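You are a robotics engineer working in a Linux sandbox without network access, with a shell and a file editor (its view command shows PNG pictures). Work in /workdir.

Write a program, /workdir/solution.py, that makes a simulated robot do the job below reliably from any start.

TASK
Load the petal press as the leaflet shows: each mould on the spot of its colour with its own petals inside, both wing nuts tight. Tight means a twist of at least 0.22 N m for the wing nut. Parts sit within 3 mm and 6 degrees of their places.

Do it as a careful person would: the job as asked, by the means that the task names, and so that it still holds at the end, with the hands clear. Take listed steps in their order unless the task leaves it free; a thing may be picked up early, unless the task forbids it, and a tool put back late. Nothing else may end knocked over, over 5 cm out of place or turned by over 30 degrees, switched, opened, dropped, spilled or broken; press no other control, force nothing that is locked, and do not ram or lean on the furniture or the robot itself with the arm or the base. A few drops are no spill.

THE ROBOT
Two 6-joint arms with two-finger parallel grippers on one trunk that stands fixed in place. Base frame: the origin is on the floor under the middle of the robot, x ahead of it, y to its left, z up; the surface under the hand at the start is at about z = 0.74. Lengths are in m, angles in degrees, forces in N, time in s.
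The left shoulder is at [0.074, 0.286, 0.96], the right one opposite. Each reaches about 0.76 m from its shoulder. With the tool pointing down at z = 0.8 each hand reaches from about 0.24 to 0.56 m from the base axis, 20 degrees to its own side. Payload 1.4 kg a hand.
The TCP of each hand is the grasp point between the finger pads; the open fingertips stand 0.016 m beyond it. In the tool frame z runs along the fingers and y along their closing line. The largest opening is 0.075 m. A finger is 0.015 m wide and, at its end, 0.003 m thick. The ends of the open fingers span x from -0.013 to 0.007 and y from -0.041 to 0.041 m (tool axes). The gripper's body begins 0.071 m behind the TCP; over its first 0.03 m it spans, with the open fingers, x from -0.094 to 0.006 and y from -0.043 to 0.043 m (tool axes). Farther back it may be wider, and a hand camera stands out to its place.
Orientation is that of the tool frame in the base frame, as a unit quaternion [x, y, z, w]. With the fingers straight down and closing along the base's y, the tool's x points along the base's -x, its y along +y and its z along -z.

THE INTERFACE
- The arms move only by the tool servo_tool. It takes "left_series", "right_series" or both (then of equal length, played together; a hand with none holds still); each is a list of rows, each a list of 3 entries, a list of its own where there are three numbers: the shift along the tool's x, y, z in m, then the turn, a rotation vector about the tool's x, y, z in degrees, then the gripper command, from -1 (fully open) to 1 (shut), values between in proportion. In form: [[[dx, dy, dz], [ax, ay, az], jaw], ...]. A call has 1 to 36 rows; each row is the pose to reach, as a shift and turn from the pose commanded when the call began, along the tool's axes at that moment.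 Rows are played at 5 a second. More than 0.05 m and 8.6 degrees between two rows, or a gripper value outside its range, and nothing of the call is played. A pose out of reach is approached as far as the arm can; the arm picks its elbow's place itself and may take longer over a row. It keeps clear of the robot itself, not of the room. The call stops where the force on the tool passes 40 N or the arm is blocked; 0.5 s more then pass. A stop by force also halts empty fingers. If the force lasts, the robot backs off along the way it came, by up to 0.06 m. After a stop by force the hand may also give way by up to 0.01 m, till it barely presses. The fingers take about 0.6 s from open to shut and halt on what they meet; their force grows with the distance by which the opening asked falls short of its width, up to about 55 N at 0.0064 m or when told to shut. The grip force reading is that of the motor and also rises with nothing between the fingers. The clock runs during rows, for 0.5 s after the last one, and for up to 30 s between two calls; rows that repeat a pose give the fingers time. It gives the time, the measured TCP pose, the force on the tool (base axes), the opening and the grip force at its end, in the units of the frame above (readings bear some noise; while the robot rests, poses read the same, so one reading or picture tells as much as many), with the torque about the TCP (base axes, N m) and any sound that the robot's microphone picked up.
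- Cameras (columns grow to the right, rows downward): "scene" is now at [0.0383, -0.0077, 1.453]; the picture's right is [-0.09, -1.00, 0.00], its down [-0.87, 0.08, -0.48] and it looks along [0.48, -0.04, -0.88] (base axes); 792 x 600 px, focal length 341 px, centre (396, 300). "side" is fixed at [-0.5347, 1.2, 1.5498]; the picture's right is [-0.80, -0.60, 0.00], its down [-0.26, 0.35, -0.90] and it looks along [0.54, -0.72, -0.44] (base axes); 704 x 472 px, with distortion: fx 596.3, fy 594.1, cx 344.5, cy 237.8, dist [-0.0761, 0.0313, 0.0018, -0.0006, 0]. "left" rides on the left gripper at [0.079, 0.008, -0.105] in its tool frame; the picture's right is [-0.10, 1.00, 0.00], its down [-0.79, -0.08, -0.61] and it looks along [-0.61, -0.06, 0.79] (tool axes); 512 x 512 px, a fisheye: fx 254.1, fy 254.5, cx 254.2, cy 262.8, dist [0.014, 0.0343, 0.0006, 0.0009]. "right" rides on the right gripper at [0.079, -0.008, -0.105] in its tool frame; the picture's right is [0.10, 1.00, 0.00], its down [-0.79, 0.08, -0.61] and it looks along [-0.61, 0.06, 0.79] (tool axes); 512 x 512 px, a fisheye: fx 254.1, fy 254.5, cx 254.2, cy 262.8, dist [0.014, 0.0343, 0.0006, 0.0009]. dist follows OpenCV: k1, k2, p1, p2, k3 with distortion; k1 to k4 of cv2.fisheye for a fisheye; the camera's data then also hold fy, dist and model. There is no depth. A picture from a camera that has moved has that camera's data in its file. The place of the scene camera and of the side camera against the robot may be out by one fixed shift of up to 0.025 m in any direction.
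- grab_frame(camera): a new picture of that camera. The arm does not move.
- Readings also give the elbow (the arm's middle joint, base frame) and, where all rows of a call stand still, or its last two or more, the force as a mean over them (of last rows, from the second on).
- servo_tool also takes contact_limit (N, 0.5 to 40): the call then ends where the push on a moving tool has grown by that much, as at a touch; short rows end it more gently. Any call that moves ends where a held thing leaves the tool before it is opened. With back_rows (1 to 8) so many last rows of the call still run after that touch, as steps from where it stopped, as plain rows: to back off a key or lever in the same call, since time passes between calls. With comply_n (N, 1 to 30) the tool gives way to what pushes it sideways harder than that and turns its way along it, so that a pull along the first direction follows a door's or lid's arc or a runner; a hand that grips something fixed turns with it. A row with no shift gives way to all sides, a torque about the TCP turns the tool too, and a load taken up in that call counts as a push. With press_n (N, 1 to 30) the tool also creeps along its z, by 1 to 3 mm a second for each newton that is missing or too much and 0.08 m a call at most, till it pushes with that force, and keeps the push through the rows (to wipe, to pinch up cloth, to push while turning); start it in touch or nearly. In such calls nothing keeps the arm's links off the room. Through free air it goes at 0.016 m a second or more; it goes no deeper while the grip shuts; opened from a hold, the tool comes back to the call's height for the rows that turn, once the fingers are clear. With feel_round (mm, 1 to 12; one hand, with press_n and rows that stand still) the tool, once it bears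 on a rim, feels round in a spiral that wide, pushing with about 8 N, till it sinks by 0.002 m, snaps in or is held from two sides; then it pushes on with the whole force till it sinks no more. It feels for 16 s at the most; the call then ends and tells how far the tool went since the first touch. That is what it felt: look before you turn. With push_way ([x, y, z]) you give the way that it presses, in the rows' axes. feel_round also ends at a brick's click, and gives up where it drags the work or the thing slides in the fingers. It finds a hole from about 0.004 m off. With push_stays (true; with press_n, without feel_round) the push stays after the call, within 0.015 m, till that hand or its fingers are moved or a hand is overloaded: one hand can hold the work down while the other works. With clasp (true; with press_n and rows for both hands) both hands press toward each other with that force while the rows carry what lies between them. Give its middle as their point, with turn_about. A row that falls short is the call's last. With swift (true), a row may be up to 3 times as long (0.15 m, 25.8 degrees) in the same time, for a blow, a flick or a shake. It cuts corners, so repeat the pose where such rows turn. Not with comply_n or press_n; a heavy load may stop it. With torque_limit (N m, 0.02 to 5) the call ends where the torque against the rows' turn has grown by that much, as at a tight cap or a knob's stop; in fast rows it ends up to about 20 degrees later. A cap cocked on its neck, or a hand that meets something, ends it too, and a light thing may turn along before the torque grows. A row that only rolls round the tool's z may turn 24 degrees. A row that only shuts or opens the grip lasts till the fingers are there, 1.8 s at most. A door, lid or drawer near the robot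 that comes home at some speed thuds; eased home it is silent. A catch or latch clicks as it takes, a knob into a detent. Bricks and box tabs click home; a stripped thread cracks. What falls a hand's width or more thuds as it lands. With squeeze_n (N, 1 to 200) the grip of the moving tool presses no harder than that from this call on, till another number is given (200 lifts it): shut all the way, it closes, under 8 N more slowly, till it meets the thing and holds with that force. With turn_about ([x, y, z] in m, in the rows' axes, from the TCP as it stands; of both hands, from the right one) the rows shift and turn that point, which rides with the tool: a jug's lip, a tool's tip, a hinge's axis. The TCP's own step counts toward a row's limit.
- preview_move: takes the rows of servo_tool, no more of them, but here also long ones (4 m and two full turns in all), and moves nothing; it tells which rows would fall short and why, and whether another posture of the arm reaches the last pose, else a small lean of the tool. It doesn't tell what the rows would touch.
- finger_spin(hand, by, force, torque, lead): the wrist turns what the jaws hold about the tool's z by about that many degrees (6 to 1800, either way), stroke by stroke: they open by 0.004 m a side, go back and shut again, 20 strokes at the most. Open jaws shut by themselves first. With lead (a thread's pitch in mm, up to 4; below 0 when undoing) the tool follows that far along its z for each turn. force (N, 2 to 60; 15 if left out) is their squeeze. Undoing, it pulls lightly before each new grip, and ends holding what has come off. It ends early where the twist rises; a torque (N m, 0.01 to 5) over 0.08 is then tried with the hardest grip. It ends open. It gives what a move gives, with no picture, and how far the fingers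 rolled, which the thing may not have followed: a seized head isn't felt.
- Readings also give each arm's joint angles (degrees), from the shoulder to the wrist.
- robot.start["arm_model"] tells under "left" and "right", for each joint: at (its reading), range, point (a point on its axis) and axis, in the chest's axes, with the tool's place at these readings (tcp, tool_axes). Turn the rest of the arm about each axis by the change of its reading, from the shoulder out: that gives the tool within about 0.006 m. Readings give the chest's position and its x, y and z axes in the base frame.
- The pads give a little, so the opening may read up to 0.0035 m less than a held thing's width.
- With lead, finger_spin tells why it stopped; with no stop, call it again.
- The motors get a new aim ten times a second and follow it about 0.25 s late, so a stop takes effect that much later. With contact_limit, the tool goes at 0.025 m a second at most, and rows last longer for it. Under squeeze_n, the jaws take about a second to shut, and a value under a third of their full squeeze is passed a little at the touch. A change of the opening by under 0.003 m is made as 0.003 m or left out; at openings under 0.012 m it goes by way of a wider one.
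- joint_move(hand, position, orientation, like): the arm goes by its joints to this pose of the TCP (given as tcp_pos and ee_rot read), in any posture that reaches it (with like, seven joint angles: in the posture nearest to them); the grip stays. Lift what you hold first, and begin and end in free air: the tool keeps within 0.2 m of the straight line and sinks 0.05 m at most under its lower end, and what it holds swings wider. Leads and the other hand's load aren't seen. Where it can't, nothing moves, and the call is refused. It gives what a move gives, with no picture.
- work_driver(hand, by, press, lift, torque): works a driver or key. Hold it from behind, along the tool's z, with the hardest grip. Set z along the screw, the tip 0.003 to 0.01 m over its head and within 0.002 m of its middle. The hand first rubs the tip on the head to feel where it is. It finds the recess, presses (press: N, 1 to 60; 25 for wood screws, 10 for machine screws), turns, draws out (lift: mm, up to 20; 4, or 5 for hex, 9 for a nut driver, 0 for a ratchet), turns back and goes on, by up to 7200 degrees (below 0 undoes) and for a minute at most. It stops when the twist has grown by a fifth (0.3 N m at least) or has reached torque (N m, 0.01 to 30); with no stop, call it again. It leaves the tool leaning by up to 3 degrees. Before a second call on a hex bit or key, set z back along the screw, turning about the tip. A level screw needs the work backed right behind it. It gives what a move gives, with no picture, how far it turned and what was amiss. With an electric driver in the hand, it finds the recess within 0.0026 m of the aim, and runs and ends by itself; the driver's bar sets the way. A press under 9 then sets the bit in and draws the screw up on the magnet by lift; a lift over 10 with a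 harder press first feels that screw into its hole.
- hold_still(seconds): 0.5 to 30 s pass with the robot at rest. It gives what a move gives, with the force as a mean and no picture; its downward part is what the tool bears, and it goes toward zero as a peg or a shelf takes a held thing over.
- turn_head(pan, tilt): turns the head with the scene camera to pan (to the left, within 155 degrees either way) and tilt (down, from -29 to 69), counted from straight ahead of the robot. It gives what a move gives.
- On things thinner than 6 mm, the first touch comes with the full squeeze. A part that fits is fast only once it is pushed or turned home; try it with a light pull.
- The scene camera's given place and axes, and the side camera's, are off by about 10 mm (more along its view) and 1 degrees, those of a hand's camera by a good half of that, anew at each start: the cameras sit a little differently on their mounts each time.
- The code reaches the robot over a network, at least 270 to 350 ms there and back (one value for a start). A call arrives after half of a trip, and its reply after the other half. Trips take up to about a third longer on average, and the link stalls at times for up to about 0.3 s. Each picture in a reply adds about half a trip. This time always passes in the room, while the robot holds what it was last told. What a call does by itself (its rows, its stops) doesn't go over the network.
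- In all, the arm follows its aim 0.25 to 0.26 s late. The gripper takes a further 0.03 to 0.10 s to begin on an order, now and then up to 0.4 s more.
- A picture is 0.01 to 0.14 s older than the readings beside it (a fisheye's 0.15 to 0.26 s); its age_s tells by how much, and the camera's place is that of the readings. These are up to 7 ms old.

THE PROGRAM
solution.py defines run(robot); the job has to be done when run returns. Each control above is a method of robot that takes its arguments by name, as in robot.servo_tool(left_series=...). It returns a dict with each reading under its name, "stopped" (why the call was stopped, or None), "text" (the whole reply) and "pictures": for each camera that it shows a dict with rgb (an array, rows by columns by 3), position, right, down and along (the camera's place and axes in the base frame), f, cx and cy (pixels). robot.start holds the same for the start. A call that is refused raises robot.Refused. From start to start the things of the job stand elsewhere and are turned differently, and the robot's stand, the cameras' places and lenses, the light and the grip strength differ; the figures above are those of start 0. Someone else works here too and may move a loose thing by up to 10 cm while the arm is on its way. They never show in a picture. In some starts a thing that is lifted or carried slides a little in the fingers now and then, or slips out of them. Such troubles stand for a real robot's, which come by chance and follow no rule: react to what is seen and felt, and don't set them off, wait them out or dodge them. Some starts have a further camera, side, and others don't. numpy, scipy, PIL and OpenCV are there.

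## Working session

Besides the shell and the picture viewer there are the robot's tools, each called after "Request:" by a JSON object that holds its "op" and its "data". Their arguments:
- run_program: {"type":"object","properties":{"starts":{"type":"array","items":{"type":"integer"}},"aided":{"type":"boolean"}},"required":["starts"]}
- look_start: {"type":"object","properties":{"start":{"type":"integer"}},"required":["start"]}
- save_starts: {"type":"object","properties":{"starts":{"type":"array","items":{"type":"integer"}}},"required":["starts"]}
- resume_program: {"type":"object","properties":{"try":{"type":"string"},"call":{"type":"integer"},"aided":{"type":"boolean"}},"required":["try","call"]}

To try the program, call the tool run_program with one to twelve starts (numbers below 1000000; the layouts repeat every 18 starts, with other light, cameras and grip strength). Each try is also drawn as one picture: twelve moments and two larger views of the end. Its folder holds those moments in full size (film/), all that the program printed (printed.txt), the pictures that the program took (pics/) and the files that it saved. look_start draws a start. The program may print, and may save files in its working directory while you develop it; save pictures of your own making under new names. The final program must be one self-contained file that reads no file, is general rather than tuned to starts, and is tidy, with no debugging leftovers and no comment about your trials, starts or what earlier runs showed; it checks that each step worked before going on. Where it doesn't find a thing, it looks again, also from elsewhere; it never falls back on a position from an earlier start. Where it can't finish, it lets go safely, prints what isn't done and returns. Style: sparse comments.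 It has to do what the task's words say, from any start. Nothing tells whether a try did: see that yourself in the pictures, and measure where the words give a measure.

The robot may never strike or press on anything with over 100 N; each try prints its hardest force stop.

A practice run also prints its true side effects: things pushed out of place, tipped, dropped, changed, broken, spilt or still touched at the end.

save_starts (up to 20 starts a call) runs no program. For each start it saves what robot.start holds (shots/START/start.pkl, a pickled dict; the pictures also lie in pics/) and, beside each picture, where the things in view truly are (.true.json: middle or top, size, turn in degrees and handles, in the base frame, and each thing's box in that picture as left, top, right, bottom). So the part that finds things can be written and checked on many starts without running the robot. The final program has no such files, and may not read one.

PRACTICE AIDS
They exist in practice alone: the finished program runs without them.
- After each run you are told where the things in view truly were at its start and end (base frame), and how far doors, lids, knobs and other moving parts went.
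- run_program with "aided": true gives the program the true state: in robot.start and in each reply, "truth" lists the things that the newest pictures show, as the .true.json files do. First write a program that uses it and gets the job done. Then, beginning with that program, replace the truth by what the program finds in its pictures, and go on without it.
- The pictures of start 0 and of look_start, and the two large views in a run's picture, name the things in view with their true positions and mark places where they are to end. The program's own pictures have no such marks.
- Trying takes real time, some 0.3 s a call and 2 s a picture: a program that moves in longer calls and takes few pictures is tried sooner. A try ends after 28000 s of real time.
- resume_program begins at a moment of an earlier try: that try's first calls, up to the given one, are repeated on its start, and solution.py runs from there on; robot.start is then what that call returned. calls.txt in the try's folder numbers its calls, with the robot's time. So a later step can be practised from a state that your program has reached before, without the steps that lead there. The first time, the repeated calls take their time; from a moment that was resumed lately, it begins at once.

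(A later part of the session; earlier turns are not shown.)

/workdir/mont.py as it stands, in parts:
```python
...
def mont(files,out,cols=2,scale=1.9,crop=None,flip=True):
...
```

View /workdir/a.png

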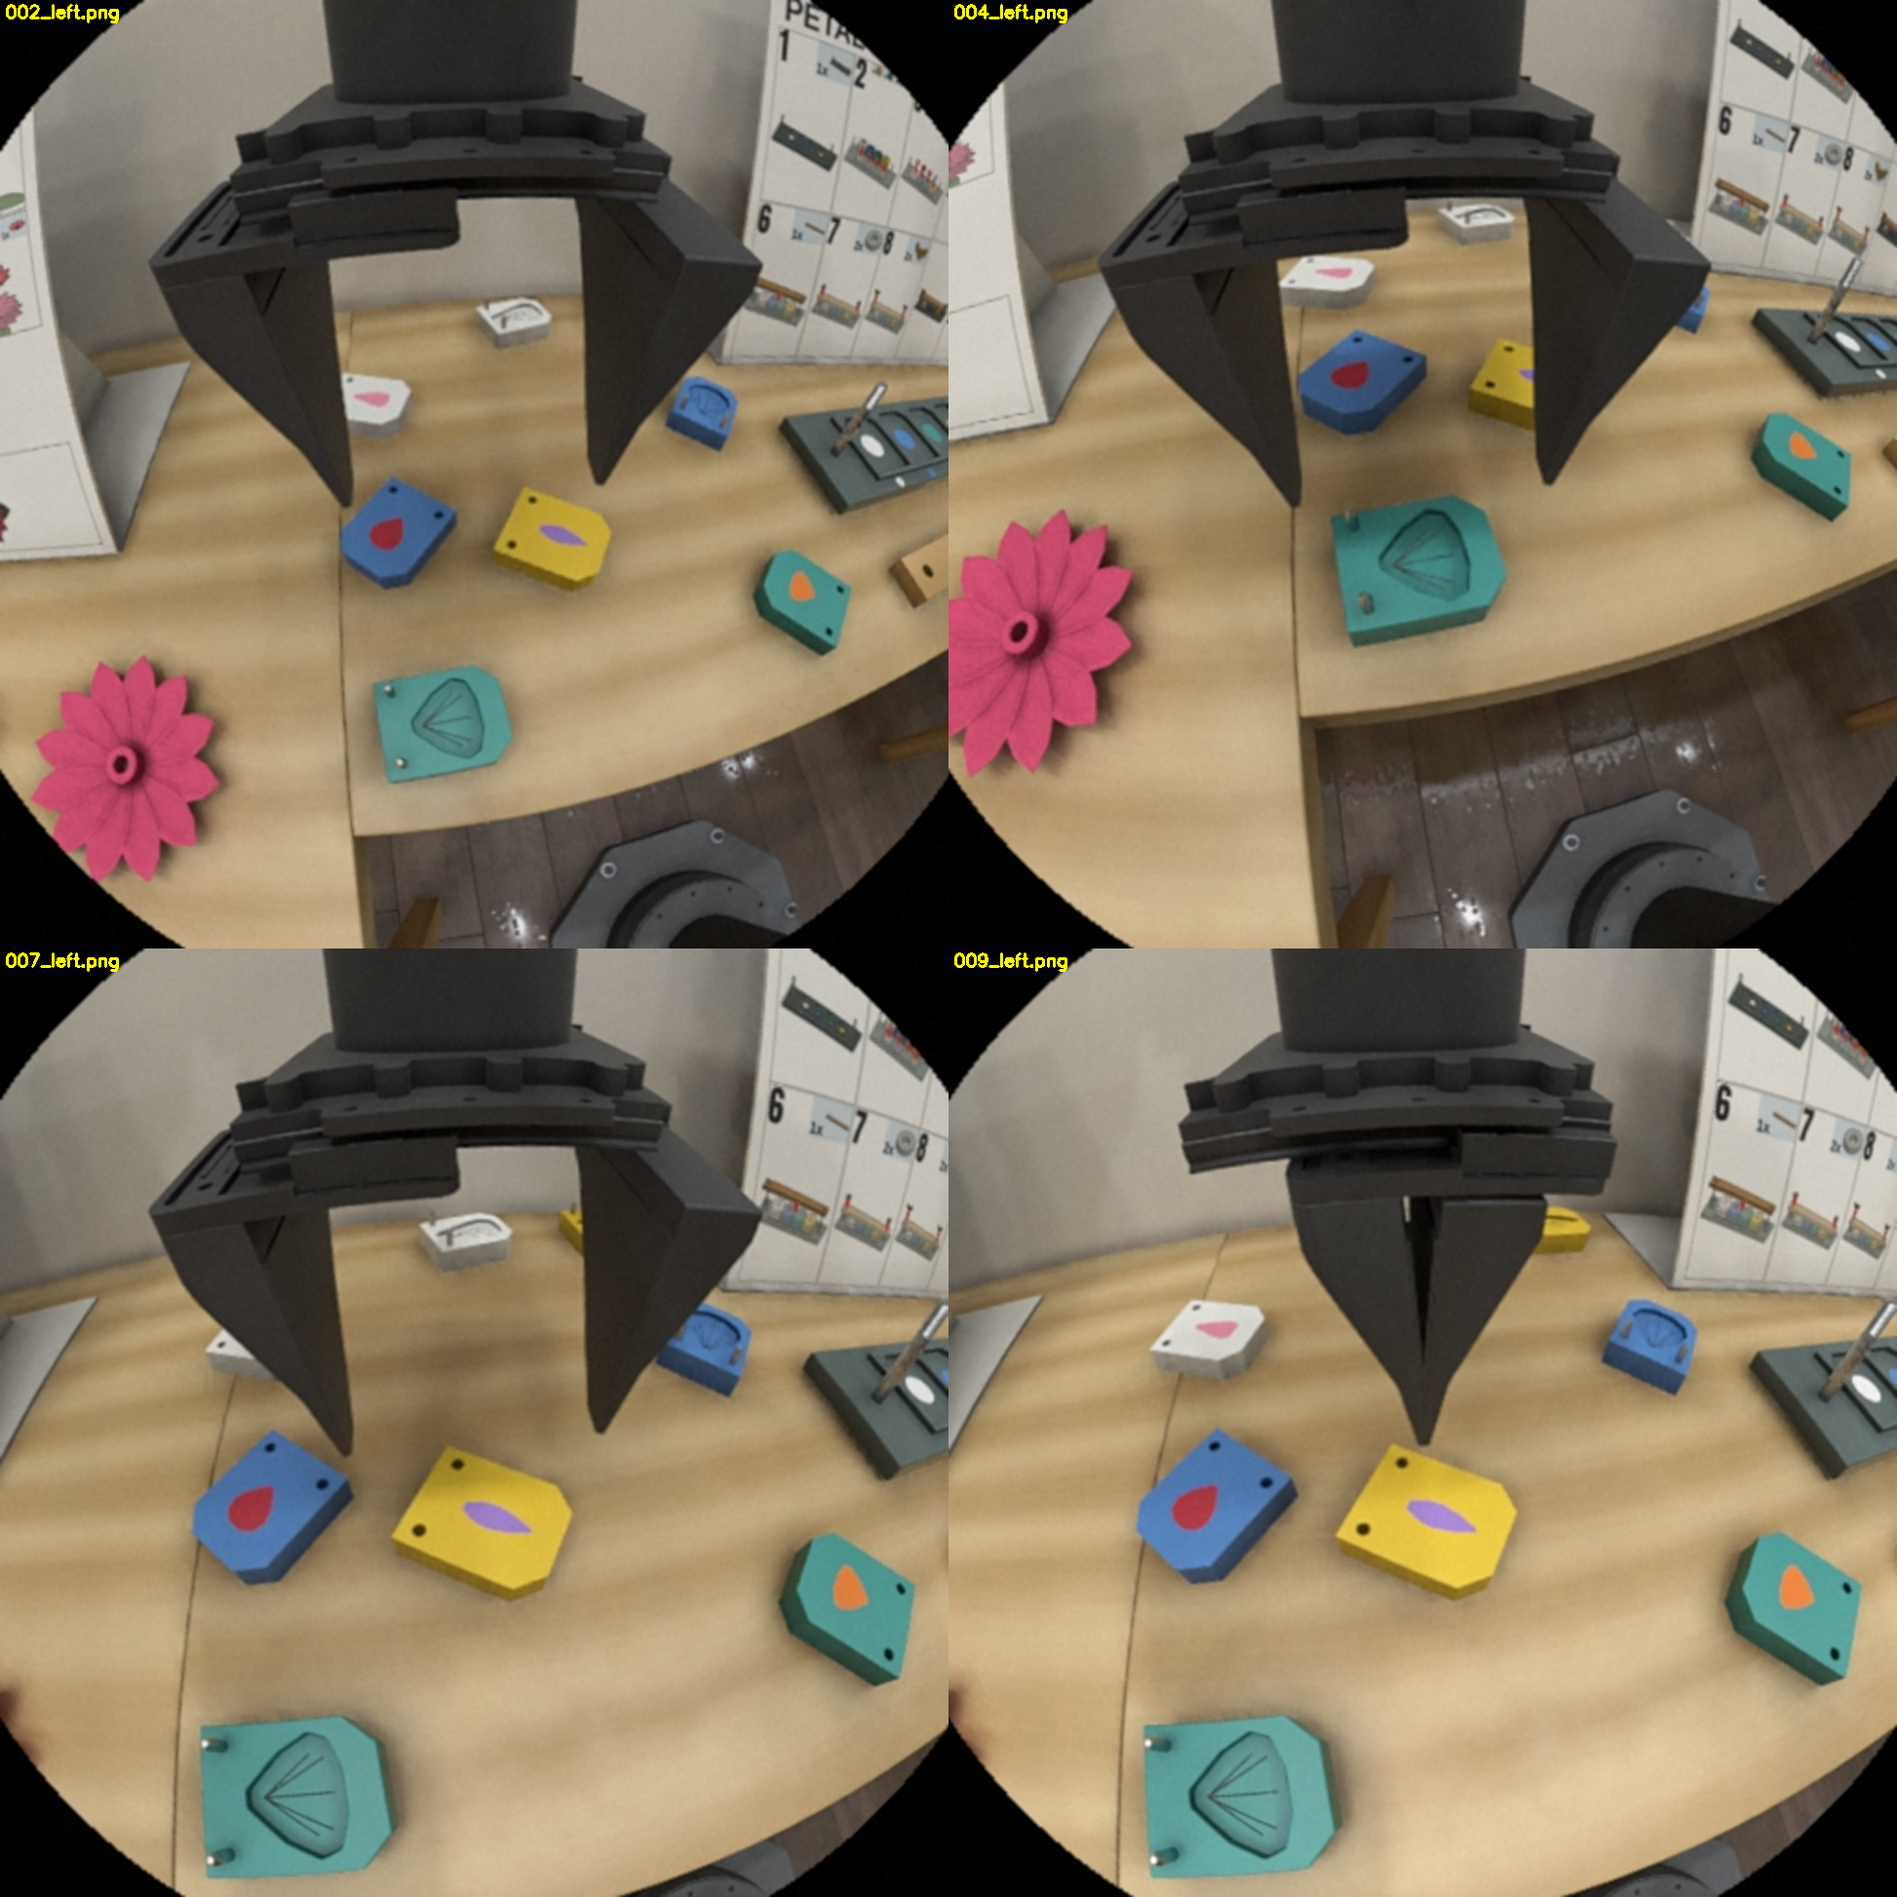

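View /workdir/b.png

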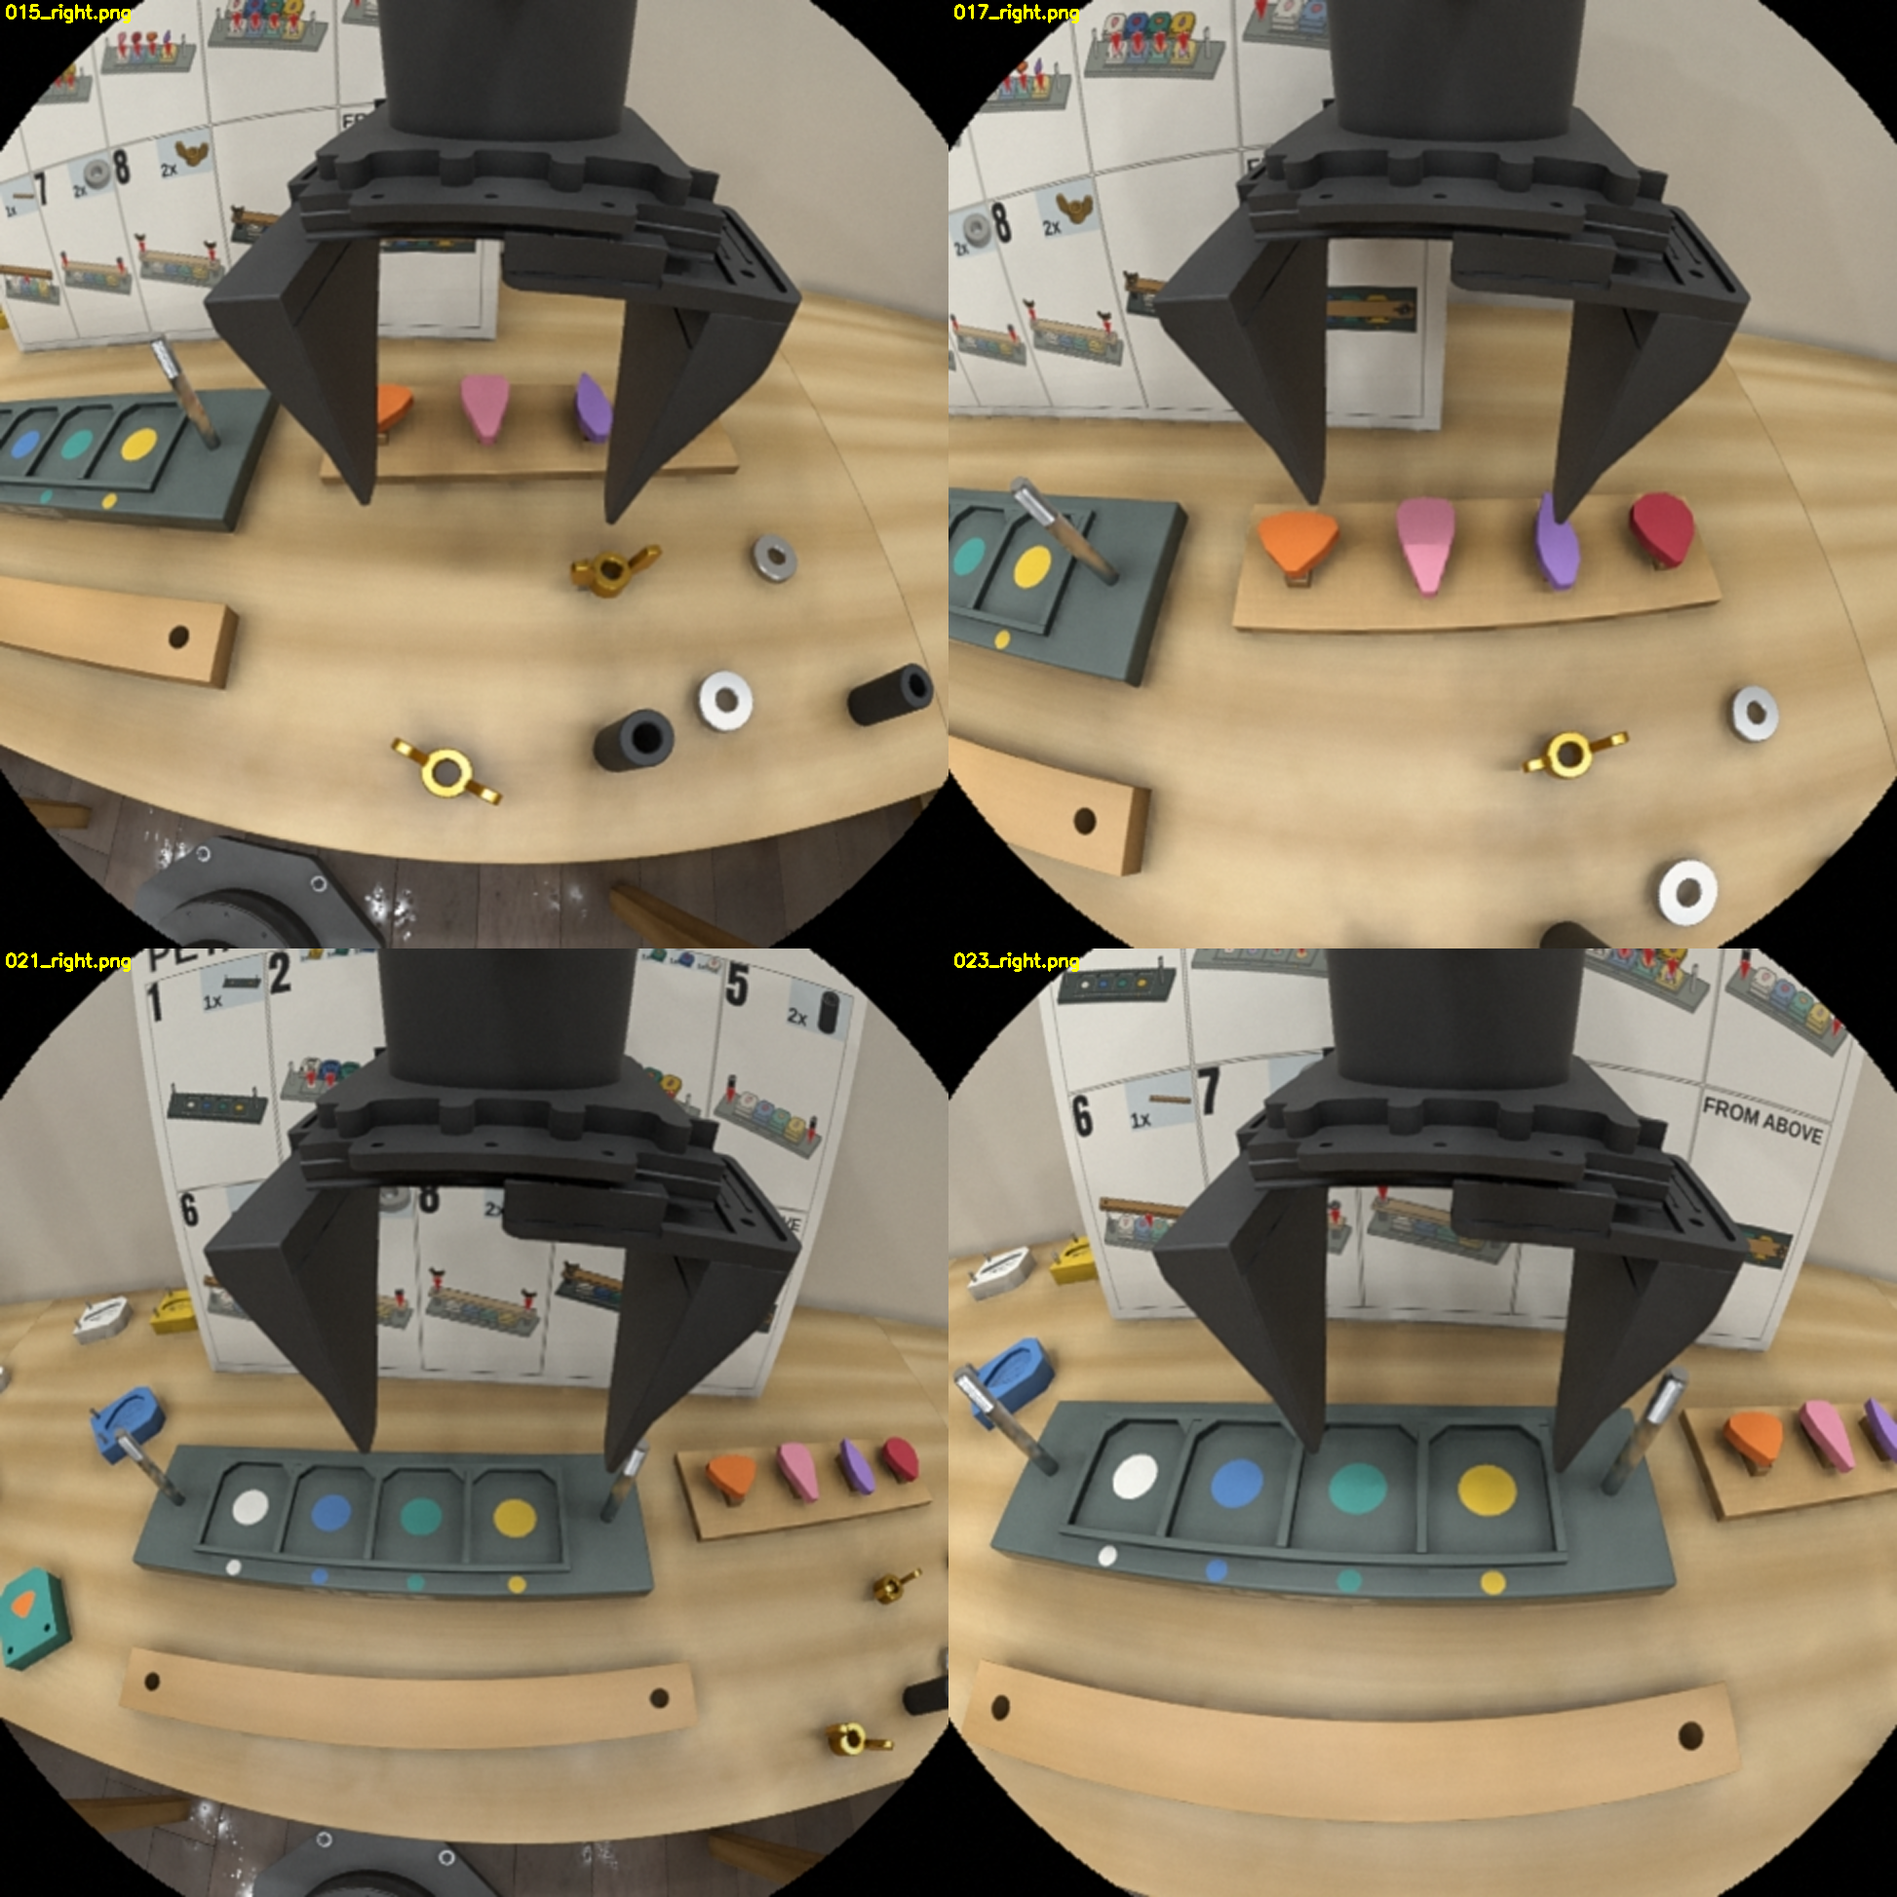

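View /workdir/c.png

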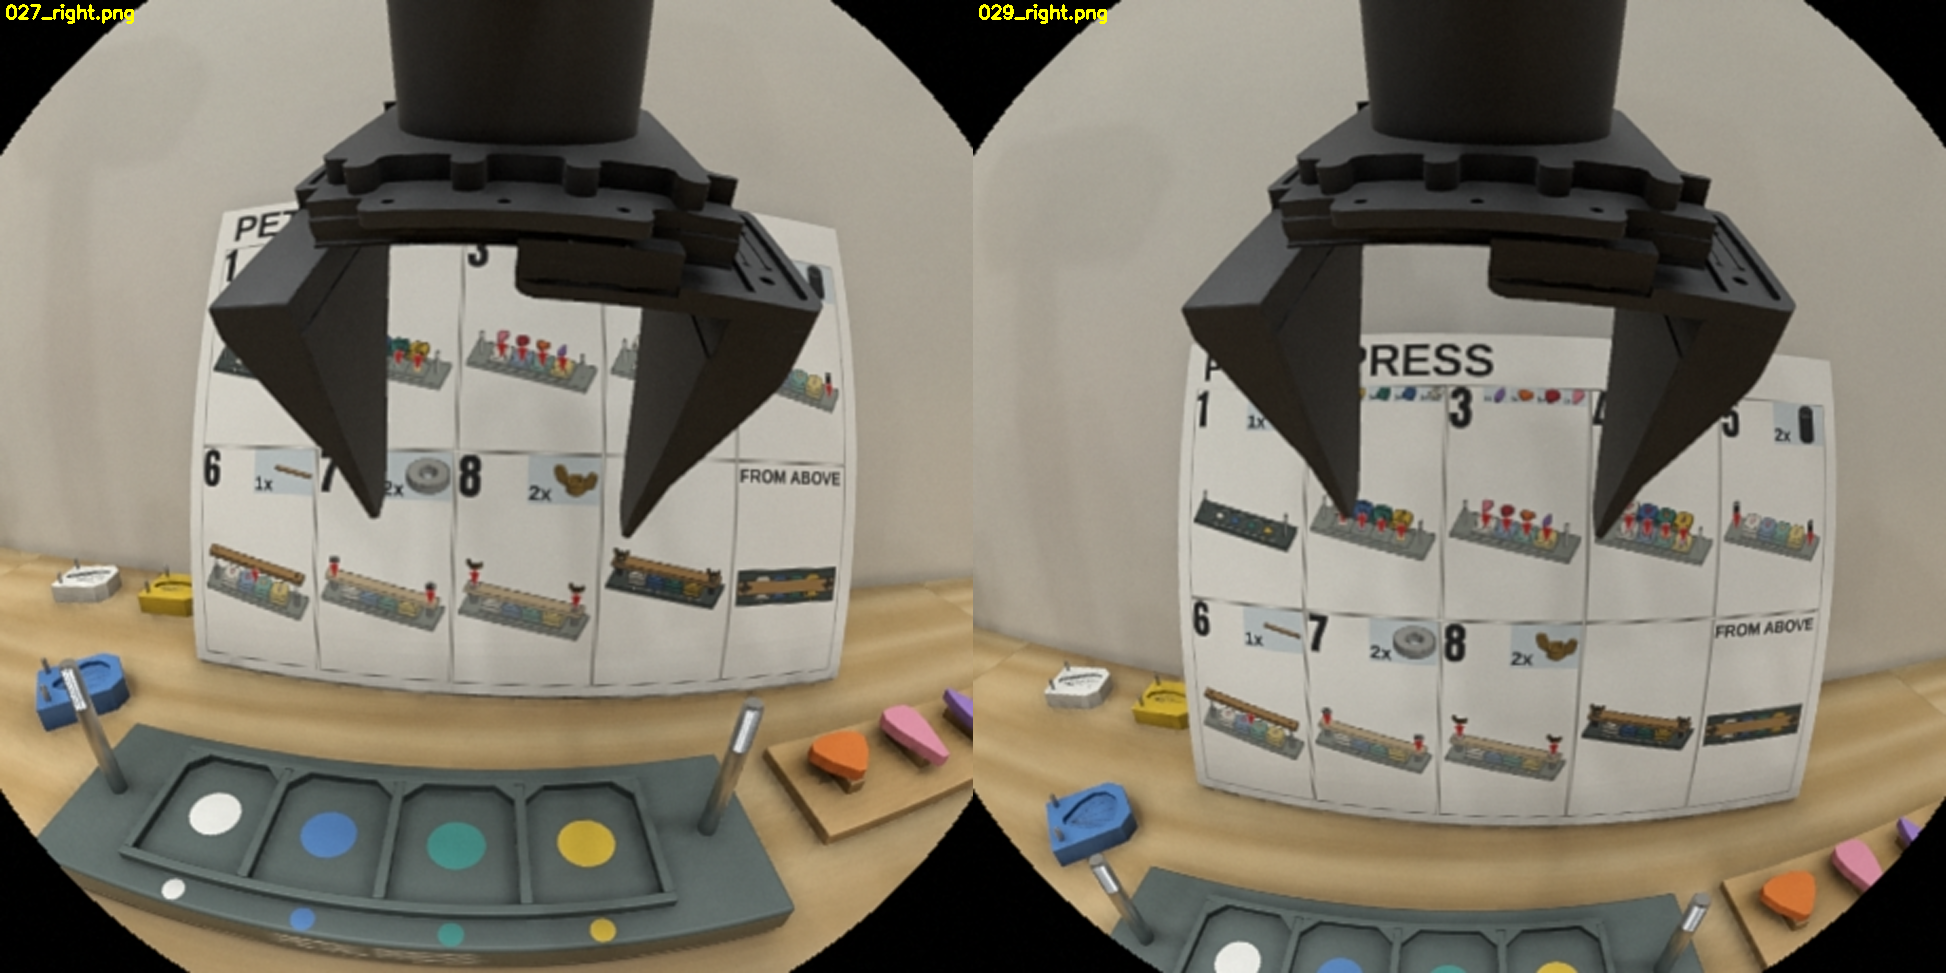

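```bash
cd /workdir; cat > lay.py <<'E'
import json,glob,pickle,sys,numpy as np,cv2
def truth(s):
    T={}
    for f in glob.glob(f'shots/{s}/pics/*.true.json'):
        for t in json.load(open(f))['things']: T[t['name']]=t
    return T
if __name__=='__main__':
  L=np.array([0.06,0.3]);R=np.array([0.06,-0.3])
  ims=[]
  for s in range(18):
    T=truth(s);b=T['petal press base'];c=np.array(b['centre'][:2]);a=np.radians(b['yaw']);u=np.array([np.cos(a),np.sin(a)]);u*=np.sign(u[1])
    d=lambda p,S:int(1000*np.linalg.norm(np.array(p[:2])-S))
    print(s,'studs/pockets L/R',' '.join(f'{d(c+u*k,L)}/{d(c+u*k,R)}' for k in(.125,.075,.025,-.025,-.075,-.125)),
      '| moulds',sorted(min(d(t['centre'],L),d(t['centre'],R)) for n,t in T.items() if 'mould' in n),'| petals',max(d(t['centre'],R) for n,t in T.items() if 'stack' in n))
    p=pickle.load(open(f'shots/{s}/start.pkl','rb'))['pictures']['scene']
    X,Y=np.meshgrid(np.arange(0.85,0.12,-0.0025),np.arange(0.75,-0.85,-0.0025),indexing='ij')
    P=np.stack([X,Y,0*X+0.745],-1)-p['position'];z=P@p['along']
    m=cv2.remap(p['rgb'][...,::-1],(p['f']*(P@p['right'])/z+p['cx']).astype('f'),(p['f']*(P@p['down'])/z+p['cy']).astype('f'),cv2.INTER_CUBIC)
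    for S in (L,R): cv2.circle(m,(int((0.75-S[1])/.0025),int((0.85-S[0])/.0025)),int(.535/.0025),(0,0,255),1)
    cv2.putText(m,str(s),(5,25),0,0.9,(0,0,255),2);ims.append(m)
  from mont import mont
  mont(ims,'a.png',3,1,flip=False)
E
python lay.py
```

```text
0 studs/pockets L/R 446/480 479/448 515/420 553/396 592/377 634/365 | moulds [257, 325, 330, 333, 420, 421, 434, 508] | petals 410
1 studs/pockets L/R 411/545 432/505 457/468 487/432 520/400 555/372 | moulds [260, 276, 318, 374, 383, 391, 458, 546] | petals 398
2 studs/pockets L/R 563/615 585/586 611/561 639/539 670/520 703/506 | moulds [359, 384, 410, 470, 509, 533, 598, 610] | petals 516
3 studs/pockets L/R 470/437 506/407 544/382 584/362 625/348 668/340 | moulds [240, 280, 326, 365, 389, 427, 431, 473] | petals 351
4 studs/pockets L/R 447/468 481/436 517/409 556/385 596/368 638/356 | moulds [184, 212, 262, 273, 370, 398, 464, 469] | petals 339
5 studs/pockets L/R 541/556 570/530 601/508 635/490 671/477 709/468 | moulds [337, 386, 420, 431, 524, 534, 534, 613] | petals 516
6 studs/pockets L/R 547/518 578/494 611/473 647/457 684/446 724/440 | moulds [284, 335, 381, 422, 450, 480, 492, 571] | petals 459
7 studs/pockets L/R 518/553 547/526 579/503 614/483 650/469 688/459 | moulds [335, 397, 423, 438, 538, 545, 633, 658] | petals 511
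8 studs/pockets L/R 393/550 419/513 449/478 482/447 518/419 556/395 | moulds [207, 213, 252, 299, 335, 349, 442, 476] | petals 348
9 studs/pockets L/R 378/555 402/517 432/481 464/448 500/419 538/393 | moulds [211, 233, 256, 276, 328, 346, 382, 416] | petals 355
10 studs/pockets L/R 528/485 563/462 600/444 639/430 679/422 721/420 | moulds [291, 366, 373, 383, 467, 485, 560, 595] | petals 480
11 studs/pockets L/R 413/531 436/492 463/455 493/420 527/389 563/362 | moulds [181, 208, 239, 258, 339, 376, 461, 506] | petals 387
12 studs/pockets L/R 434/457 466/421 500/388 537/360 576/336 617/319 | moulds [235, 257, 260, 309, 366, 390, 474, 498] | petals 389
13 studs/pockets L/R 464/644 477/606 495/571 518/537 544/506 573/479 | moulds [303, 307, 368, 431, 456, 474, 536, 569] | petals 448
14 studs/pockets L/R 480/611 502/578 527/548 556/522 588/498 622/479 | moulds [281, 308, 322, 377, 415, 429, 549, 568] | petals 451
15 studs/pockets L/R 498/443 532/414 569/390 608/371 648/358 689/352 | moulds [257, 265, 351, 361, 420, 477, 488, 549] | petals 480
16 studs/pockets L/R 511/565 531/530 555/498 583/469 613/443 646/422 | moulds [307, 327, 375, 378, 401, 456, 544, 551] | petals 464
17 studs/pockets L/R 502/426 539/399 577/377 617/361 658/351 701/347 | moulds [226, 278, 291, 358, 386, 394, 457, 469] | petals 459
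```

View /workdir/a.png

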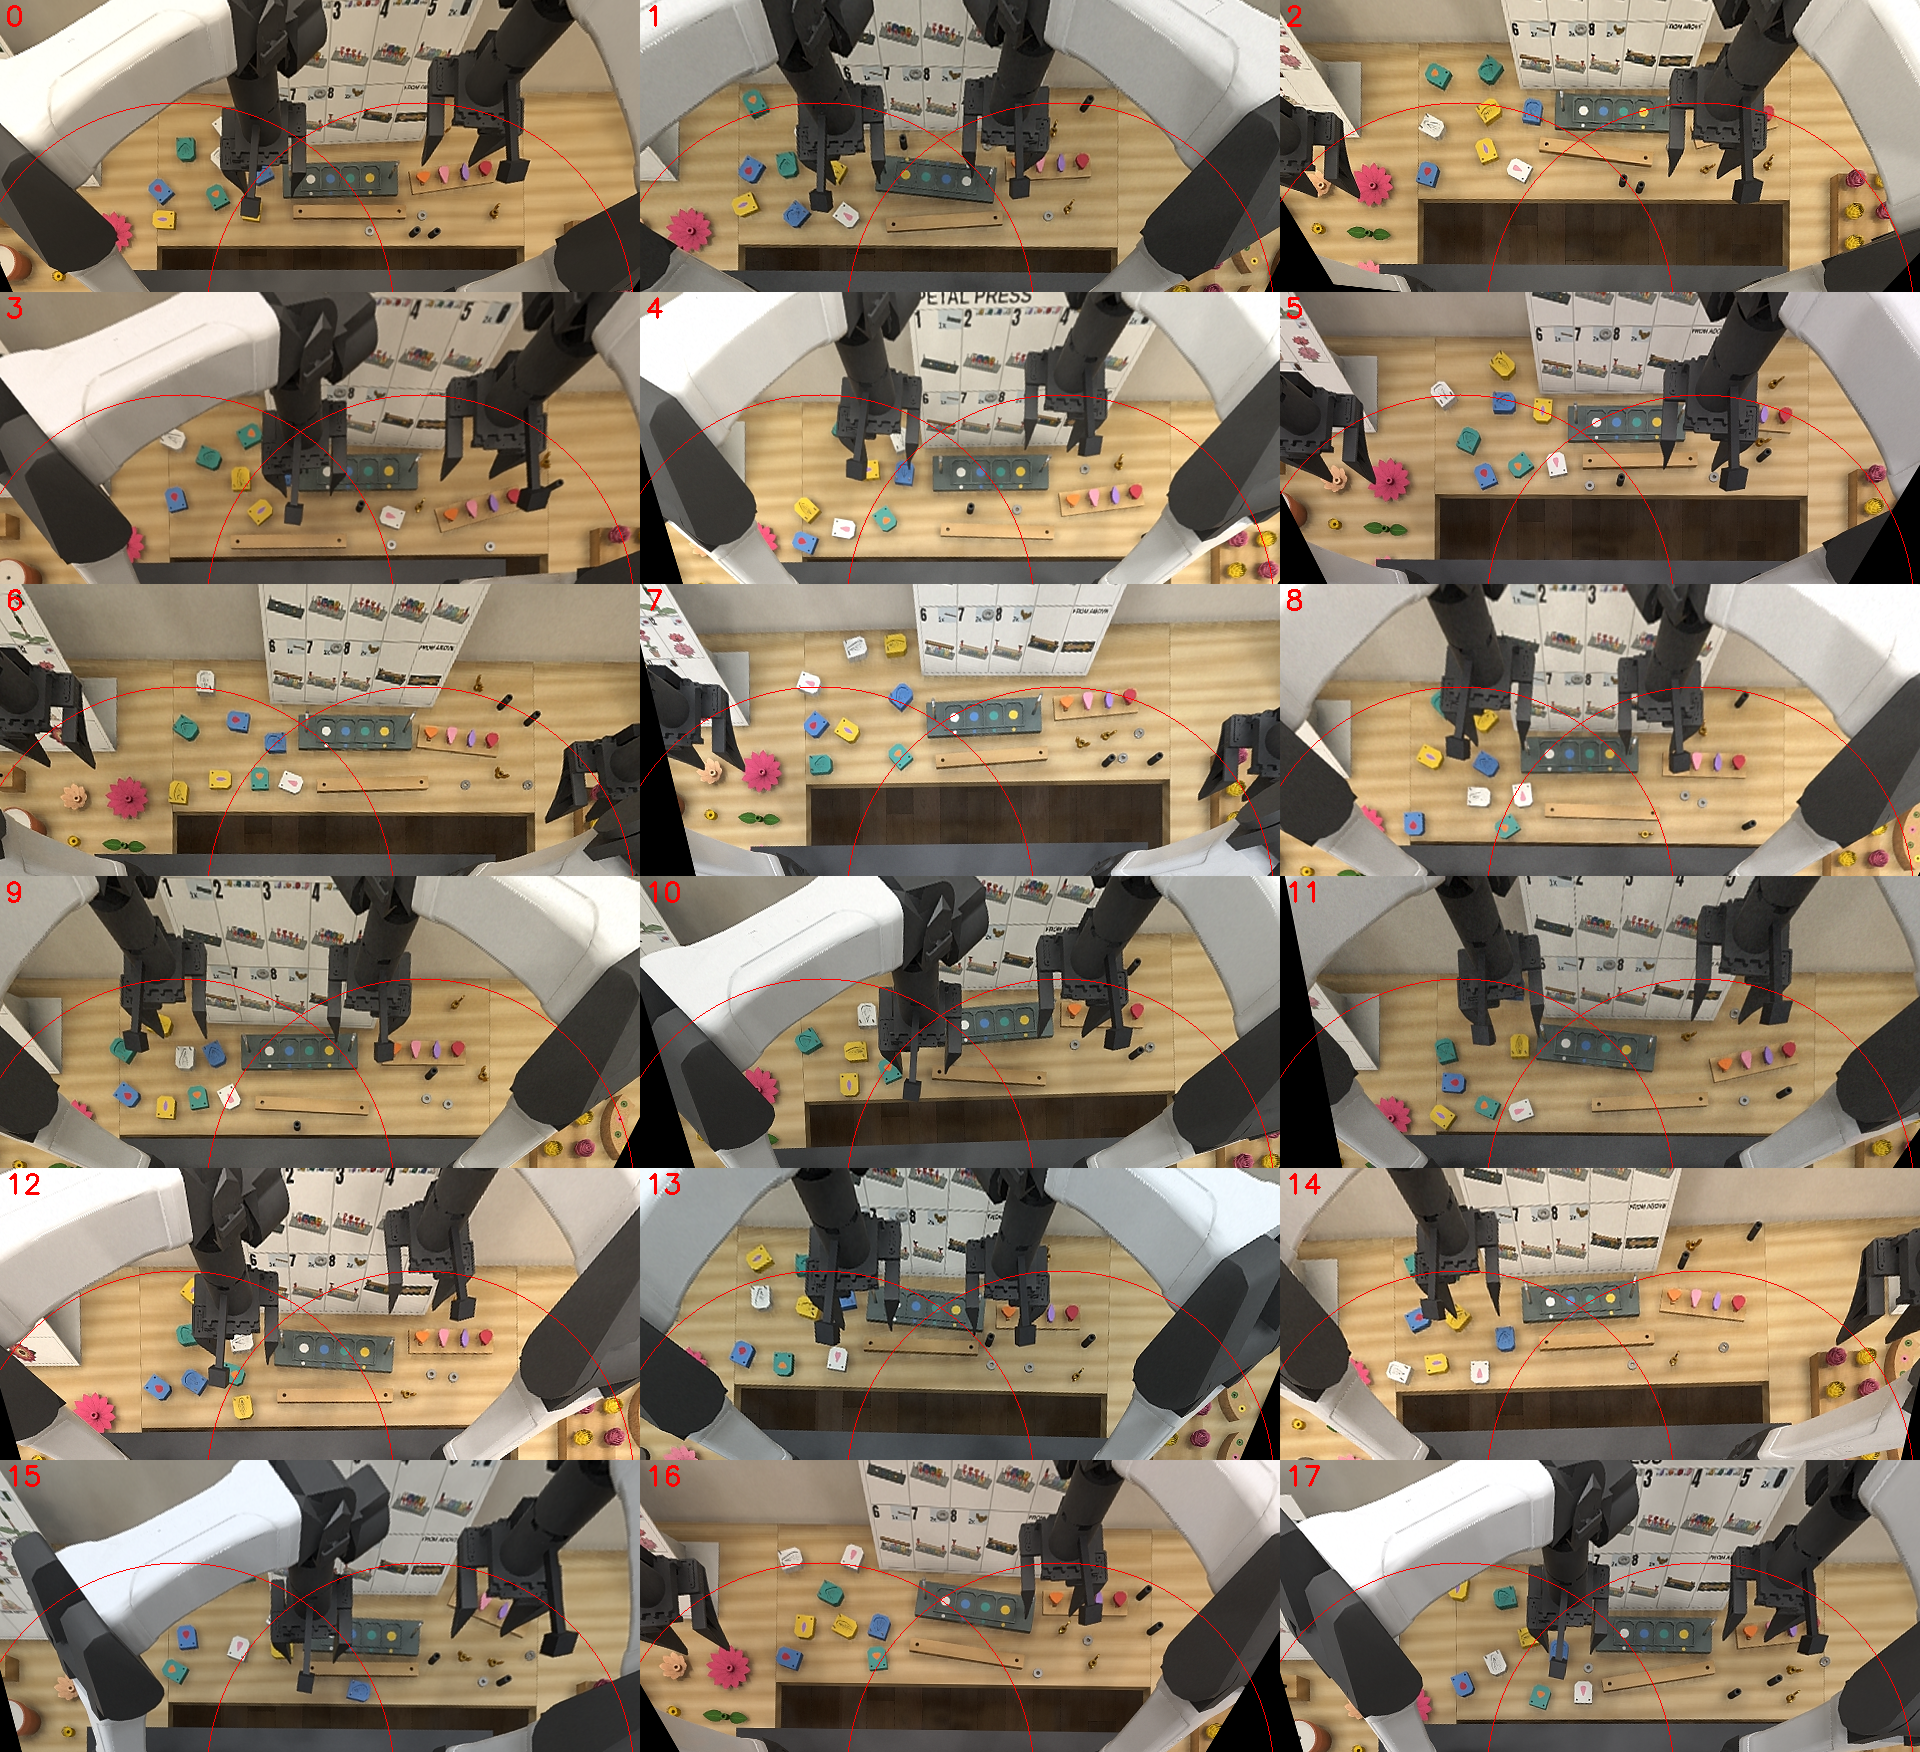

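```bash
cd /workdir; cat > src/kin.py <<'E'
import math

import cv2
import numpy as np
from scipy.spatial import ConvexHull
from scipy.spatial.transform import Rotation

MM = 0.001
DEG = math.pi / 180
TABLE = 0.74
UP = np.array([0.0, 0.0, 1.0])
DOWN = np.diag([-1.0, 1.0, -1.0])


# ---------------------------------------------------------------- geometry

def rot(v):
    return cv2.Rodrigues(np.array(v, float).reshape(3))[0]


def rotvec(R):
    return Rotation.from_matrix(R).as_rotvec()


def rot_axis(k, a):
    a = np.asarray(a, float)
    R = np.zeros(a.shape + (3, 3))
    i, j = (k + 1) % 3, (k + 2) % 3
    R[..., k, k] = 1
    R[..., i, i] = R[..., j, j] = np.cos(a)
    R[..., j, i] = np.sin(a)
    R[..., i, j] = -R[..., j, i]
    return R


def pose(R=np.eye(3), p=(0, 0, 0)):
    p = np.asarray(p, float)
    T = np.zeros(np.broadcast_shapes(R.shape[:-2], p.shape[:-1]) + (4, 4))
    T[..., :3, :3], T[..., :3, 3], T[..., 3, 3] = R, p, 1
    return T


def flat(x, y, z, yaw=0.0):
    return pose(rot_axis(2, yaw), (x, y, z))


def inv(T):
    R = np.swapaxes(T[..., :3, :3], -1, -2)
    return pose(R, -(R @ T[..., :3, 3:])[..., 0])


def apply(T, P):
    return np.asarray(P, float) @ T[:3, :3].T + T[:3, 3]


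def shifted(T, d):
    T = T.copy()
    T[..., :3, 3] += d
    return T


def yaw_of(T):
    return math.atan2(T[1, 0] - T[0, 1], T[0, 0] + T[1, 1])


def tilt_of(T):
    return math.acos(np.clip(T[2, 2], -1, 1))


def wrap(a, period=2 * math.pi):
    return (a + period / 2) % period - period / 2


def norm(v):
    return np.linalg.norm(v, axis=-1)


def unit(v):
    return v / np.maximum(norm(v), 1e-12)[..., None]


def twist(x):
    return pose(rot(x[3:6]), x[:3])


def untwist(T):
    return np.r_[T[:3, 3], rotvec(T[:3, :3])]


class Chain:
    """Closed-form kinematics; the left arm's readings are mirrored onto the right arm's convention."""
    HUB, UPPER, FORE, CRANK, WRIST = 0.02, 0.264, 0.245, 0.06, 0.074
    HAND = np.array([0.044, 0.0, 0.1663])
    ALIGN = np.array([[0, 0, 1.0], [0, 1, 0], [-1, 0, 0]])
    LOW = np.radians([-140, -88, 2, -88, -88, -118])
    HIGH = np.radians([140, 118, 175, 88, 88, 118])

    def __init__(self, side):
        self.side = side
        self.root = np.array([0.06, 0.3 * side, 0.96])

    def joints(self, reading):
        q = np.radians(np.array(reading)[[0, 1, 3, 4, 5, 6]] - [0, 0, 0, 0, 90, 0])
        return q * [-self.side, 1, 1, 1, -self.side, -self.side]

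    def frames(self, q):
        A = rot_axis(2, q[0])
        B = A @ rot_axis(1, q[1] + q[2] - math.pi / 2)
        C = B @ rot_axis(1, q[3])
        R = C @ rot_axis(2, -q[4]) @ rot_axis(0, q[5]) @ self.ALIGN
        shoulder = self.root + self.HUB * A[:, 0]
        elbow = shoulder + self.UPPER * (A[:, 0] * math.sin(q[1]) + UP * math.cos(q[1]))
        pitch = elbow + B @ (self.FORE, 0, self.CRANK)
        wrist = pitch + self.WRIST * C[:, 0]
        points = np.array([self.root, shoulder, elbow, pitch, wrist, wrist])
        axes = np.array([UP, A[:, 1], A[:, 1], A[:, 1], -C[:, 2], R[:, 2]])
        return pose(R, wrist + R @ self.HAND), points, axes

    def fk(self, q):
        return self.frames(q)[0]

    def jacobian(self, q):
        T, points, axes = self.frames(q)
        return np.c_[np.cross(axes, T[:3, 3] - points), axes].T

    def ik(self, T):
        """Joint angles for tool poses, and the least margin to a limit (below 0: out of reach)."""
        R = T[..., :3, :3]
        w = T[..., :3, 3] - R @ self.HAND - self.root
        swing = np.arctan2(w[..., 1], w[..., 0])
        M = rot_axis(2, -swing) @ R @ self.ALIGN.T
        pitch = np.arctan2(-M[..., 2, 0], M[..., 0, 0])
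        sway = -np.arcsin(np.clip(M[..., 1, 0], -1, 1))
        roll = np.arctan2(-M[..., 1, 2], M[..., 1, 1])
        r = np.hypot(w[..., 0], w[..., 1]) - self.HUB - self.WRIST * np.cos(pitch)
        h = w[..., 2] + self.WRIST * np.sin(pitch)
        fore = math.hypot(self.FORE, self.CRANK)
        c = (r * r + h * h - self.UPPER ** 2 - fore ** 2) / (2 * self.UPPER * fore)
        bend = np.arccos(np.clip(c, -1, 1))
        lift = np.arctan2(r, h) - np.arctan2(fore * np.sin(bend), self.UPPER + fore * np.cos(bend))
        elbow = bend + math.atan2(self.CRANK, self.FORE)
        q = np.stack([swing, lift, elbow, pitch - lift - elbow + math.pi / 2, sway, roll], -1)
        margin = np.minimum(q - self.LOW, self.HIGH - q).min(-1)
        return q, np.minimum(margin, 0.5 * (bend - 16 * DEG) - np.maximum(c - 1, 0))
E
cat > src/probe2.py <<'E'
import time, pickle, os
LOG=[]
def T_of(r,h):
    return pose(Rotation.from_quat(r[h+'_ee_rot']).as_matrix(), r[h+'_tcp_pos'])
def run(robot):
    np.set_printoptions(precision=4,suppress=True)
    t0=time.time();print('begin',t0)
    r=robot.start
    ch={'left':Chain(1),'right':Chain(-1)}
    cmd={};last=[r]
    truth={t['name']:t for t in r['truth']}
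    bx,by,_=truth['petal press base']['centre']
    rng=np.random.default_rng(int(bx*1e4+abs(by)*1e3))
    def goq(h,q,jaw=-1,hold=0,tag=''):
        q0=ch[h].ik(cmd[h])[0]
        n=1
        while True:
            Ts=[ch[h].fk(q0+(q-q0)*k/n) for k in range(n+1)]
            d=[untwist(inv(a)@b) for a,b in zip(Ts,Ts[1:])]
            if max(max(norm(x[:3])/0.045,norm(x[3:])/DEG/8) for x in d)<1: break
            n+=1
        rows=[]
        for T in Ts[1:]+[Ts[-1]]*hold:
            x=untwist(inv(cmd[h])@T);rows.append([x[:3].tolist(),np.degrees(x[3:]).tolist(),jaw])
        r=robot.servo_tool(**{h+'_series':rows})
        cmd[h]=Ts[-1];last[0]=r
        LOG.append(dict(kind='move',h=h,q=q,r=r,n=len(rows),tag=tag))
        if r['stopped']: print(r['stopped'])
        return r
    def go(h,T,jaw=-1):
        q,m=ch[h].ik(T)
        assert m>0,(T,q,m)
        return goq(h,q,jaw)
    def grab(c):
        r=robot.grab_frame(camera=c)
        LOG.append(dict(kind='pic',h=c,pic=dict(r['pictures'][c]),r=last[0],truth=r.get('truth')))
    park={h:ch[h].fk(np.radians([75*ch[h].side,-5,110,75,0,0])) for h in ch}
    for h in ch:
        T=park[h]
        r=robot.joint_move(hand=h,position=T[:3,3].tolist(),orientation=Rotation.from_matrix(T[:3,:3]).as_quat().tolist())
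        cmd[h]=T;LOG.append(dict(kind='move',h=h,q=ch[h].ik(T)[0],r=r,n=0,tag='jm'))
    last[0]=robot.turn_head(pan=0,tilt=58);grab('scene')
    for h in ch:
        s=ch[h].side
        go(h,pose(DOWN,(0.3,0.2*s,0.93)))
        k=0
        while k<11:
            p=np.array([rng.uniform(bx-0.12,bx-0.01),by+s*rng.uniform(-0.05,0.35),rng.uniform(0.86,0.88)])
            T=pose(rot_axis(2,rng.uniform(-1.5,1.5))@rot_axis(1,rng.uniform(-0.45,0.1))@rot_axis(0,rng.uniform(-.1,.1))@DOWN,p)
            if ch[h].ik(T)[1]<0.08: continue
            go(h,T,[-1,1,0][k%3]);grab(h);k+=1
        T=pose(rot_axis(2,-0.6*s)@rot_axis(1,-0.1)@DOWN,(min(bx-0.04,0.42),max(0.05,by+0.1) if s>0 else min(by,-0.05),0.86))
        go(h,T);q=ch[h].ik(T)[0];grab(h)
        if h=='right':
            for a in [0.3,0.6,0.9,1.2,1.5,1.5,1.2,.9,.6,.3,0,-.3,-.6,-.9,-1.2,-1.5,-1.5,-1,-.5,0,.5,1]:
                goq(h,q+a*DEG*np.array([1,1,-1,1,1,1]),tag='hyst')
                if a in(1.5,0,-1.5,-.6): grab(h)
        go(h,pose(DOWN,(0.3,0.2*s,0.93)))
        go(h,park[h])
    go('left',pose(DOWN,(0.27,0.10,0.93)))
    go('right',pose(DOWN,(0.27,-0.2,0.93)))
    for yaw,y,z,tl in((1.45,-0.06,0.88,-0.5),(1.45,-0.07,0.99,-0.8)):
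        go('right',pose(rot_axis(2,yaw)@rot_axis(1,tl)@DOWN,(0.28,y,z)));grab('right');grab('left')
    grab('scene')
    pickle.dump(LOG,open('log.pkl','wb'))
    print('end',time.time(),time.time()-t0)
E
cat src/kin.py src/probe2.py > solution.py; python - <<'E'
import pickle
from solution import *
d=pickle.load(open('shots/0/start.pkl','rb'))
for h,s in(('left',1),('right',-1)):
    c=Chain(s);q=c.joints(d[h+'_joint angles']);print(untwist(inv(c.fk(q))@T_of(d,h)),np.degrees(c.ik(T_of(d,h))[0]-q))
    print(c.fk(np.radians([75*s,-5,110,75,0,0])))
c=Chain(-1)
for yaw,y,z,tl in((1.45,-0.06,0.88,-0.5),(1.45,-0.07,0.99,-0.8)):
    print(c.ik(pose(rot_axis(2,yaw)@rot_axis(1,tl)@DOWN,(0.28,y,z))))
print(Chain(1).ik(pose(rot_axis(2,-0.6)@rot_axis(1,-0.1)@DOWN,(0.42,0.05,0.86))))
E
```

```text
[-1.51139853e-05 -6.50242514e-06  1.00038570e-04  2.53690760e-04
 -1.50807170e-03  2.42792866e-03] [-0.03471934 -0.0498267   0.07461428 -0.09671198 -0.05119816  0.10355121]
[[-2.58819045e-01 -9.65925826e-01 -4.55345418e-17  1.13102383e-01]
 [-9.65925826e-01  2.58819045e-01 -1.88614539e-16  4.98180793e-01]
 [ 2.10770713e-16  0.00000000e+00 -1.00000000e+00  9.77240284e-01]
 [ 0.00000000e+00  0.00000000e+00  0.00000000e+00  1.00000000e+00]]
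[-0.00015884 -0.00013947 -0.00022246  0.00018187  0.00042162 -0.00019804] [-0.02732621  0.05815878 -0.11116364  0.07891994  0.00566198 -0.03894014]
[[-2.58819045e-01  9.65925826e-01 -4.55345418e-17  1.13102383e-01]
 [ 9.65925826e-01  2.58819045e-01  1.88614539e-16 -4.98180793e-01]
 [ 2.10770713e-16  0.00000000e+00 -1.00000000e+00  9.77240284e-01]
 [ 0.00000000e+00  0.00000000e+00  0.00000000e+00  1.00000000e+00]]
(array([ 0.7471271 ,  0.06352641,  2.19045736,  0.49268509, -0.31509478,
       -0.63932678]), np.float64(0.8355168347715869))
(array([ 0.59609171, -0.22964363,  2.11343014,  0.66301596, -0.57136626,
       -0.6743526 ]), np.float64(0.7970032243631121))
(array([-6.06579671e-01,  7.98708611e-01,  1.17425238e+00,  1.06863381e+00,
       -6.56866319e-04, -6.54680074e-03]), np.float64(0.327414348294231))
```

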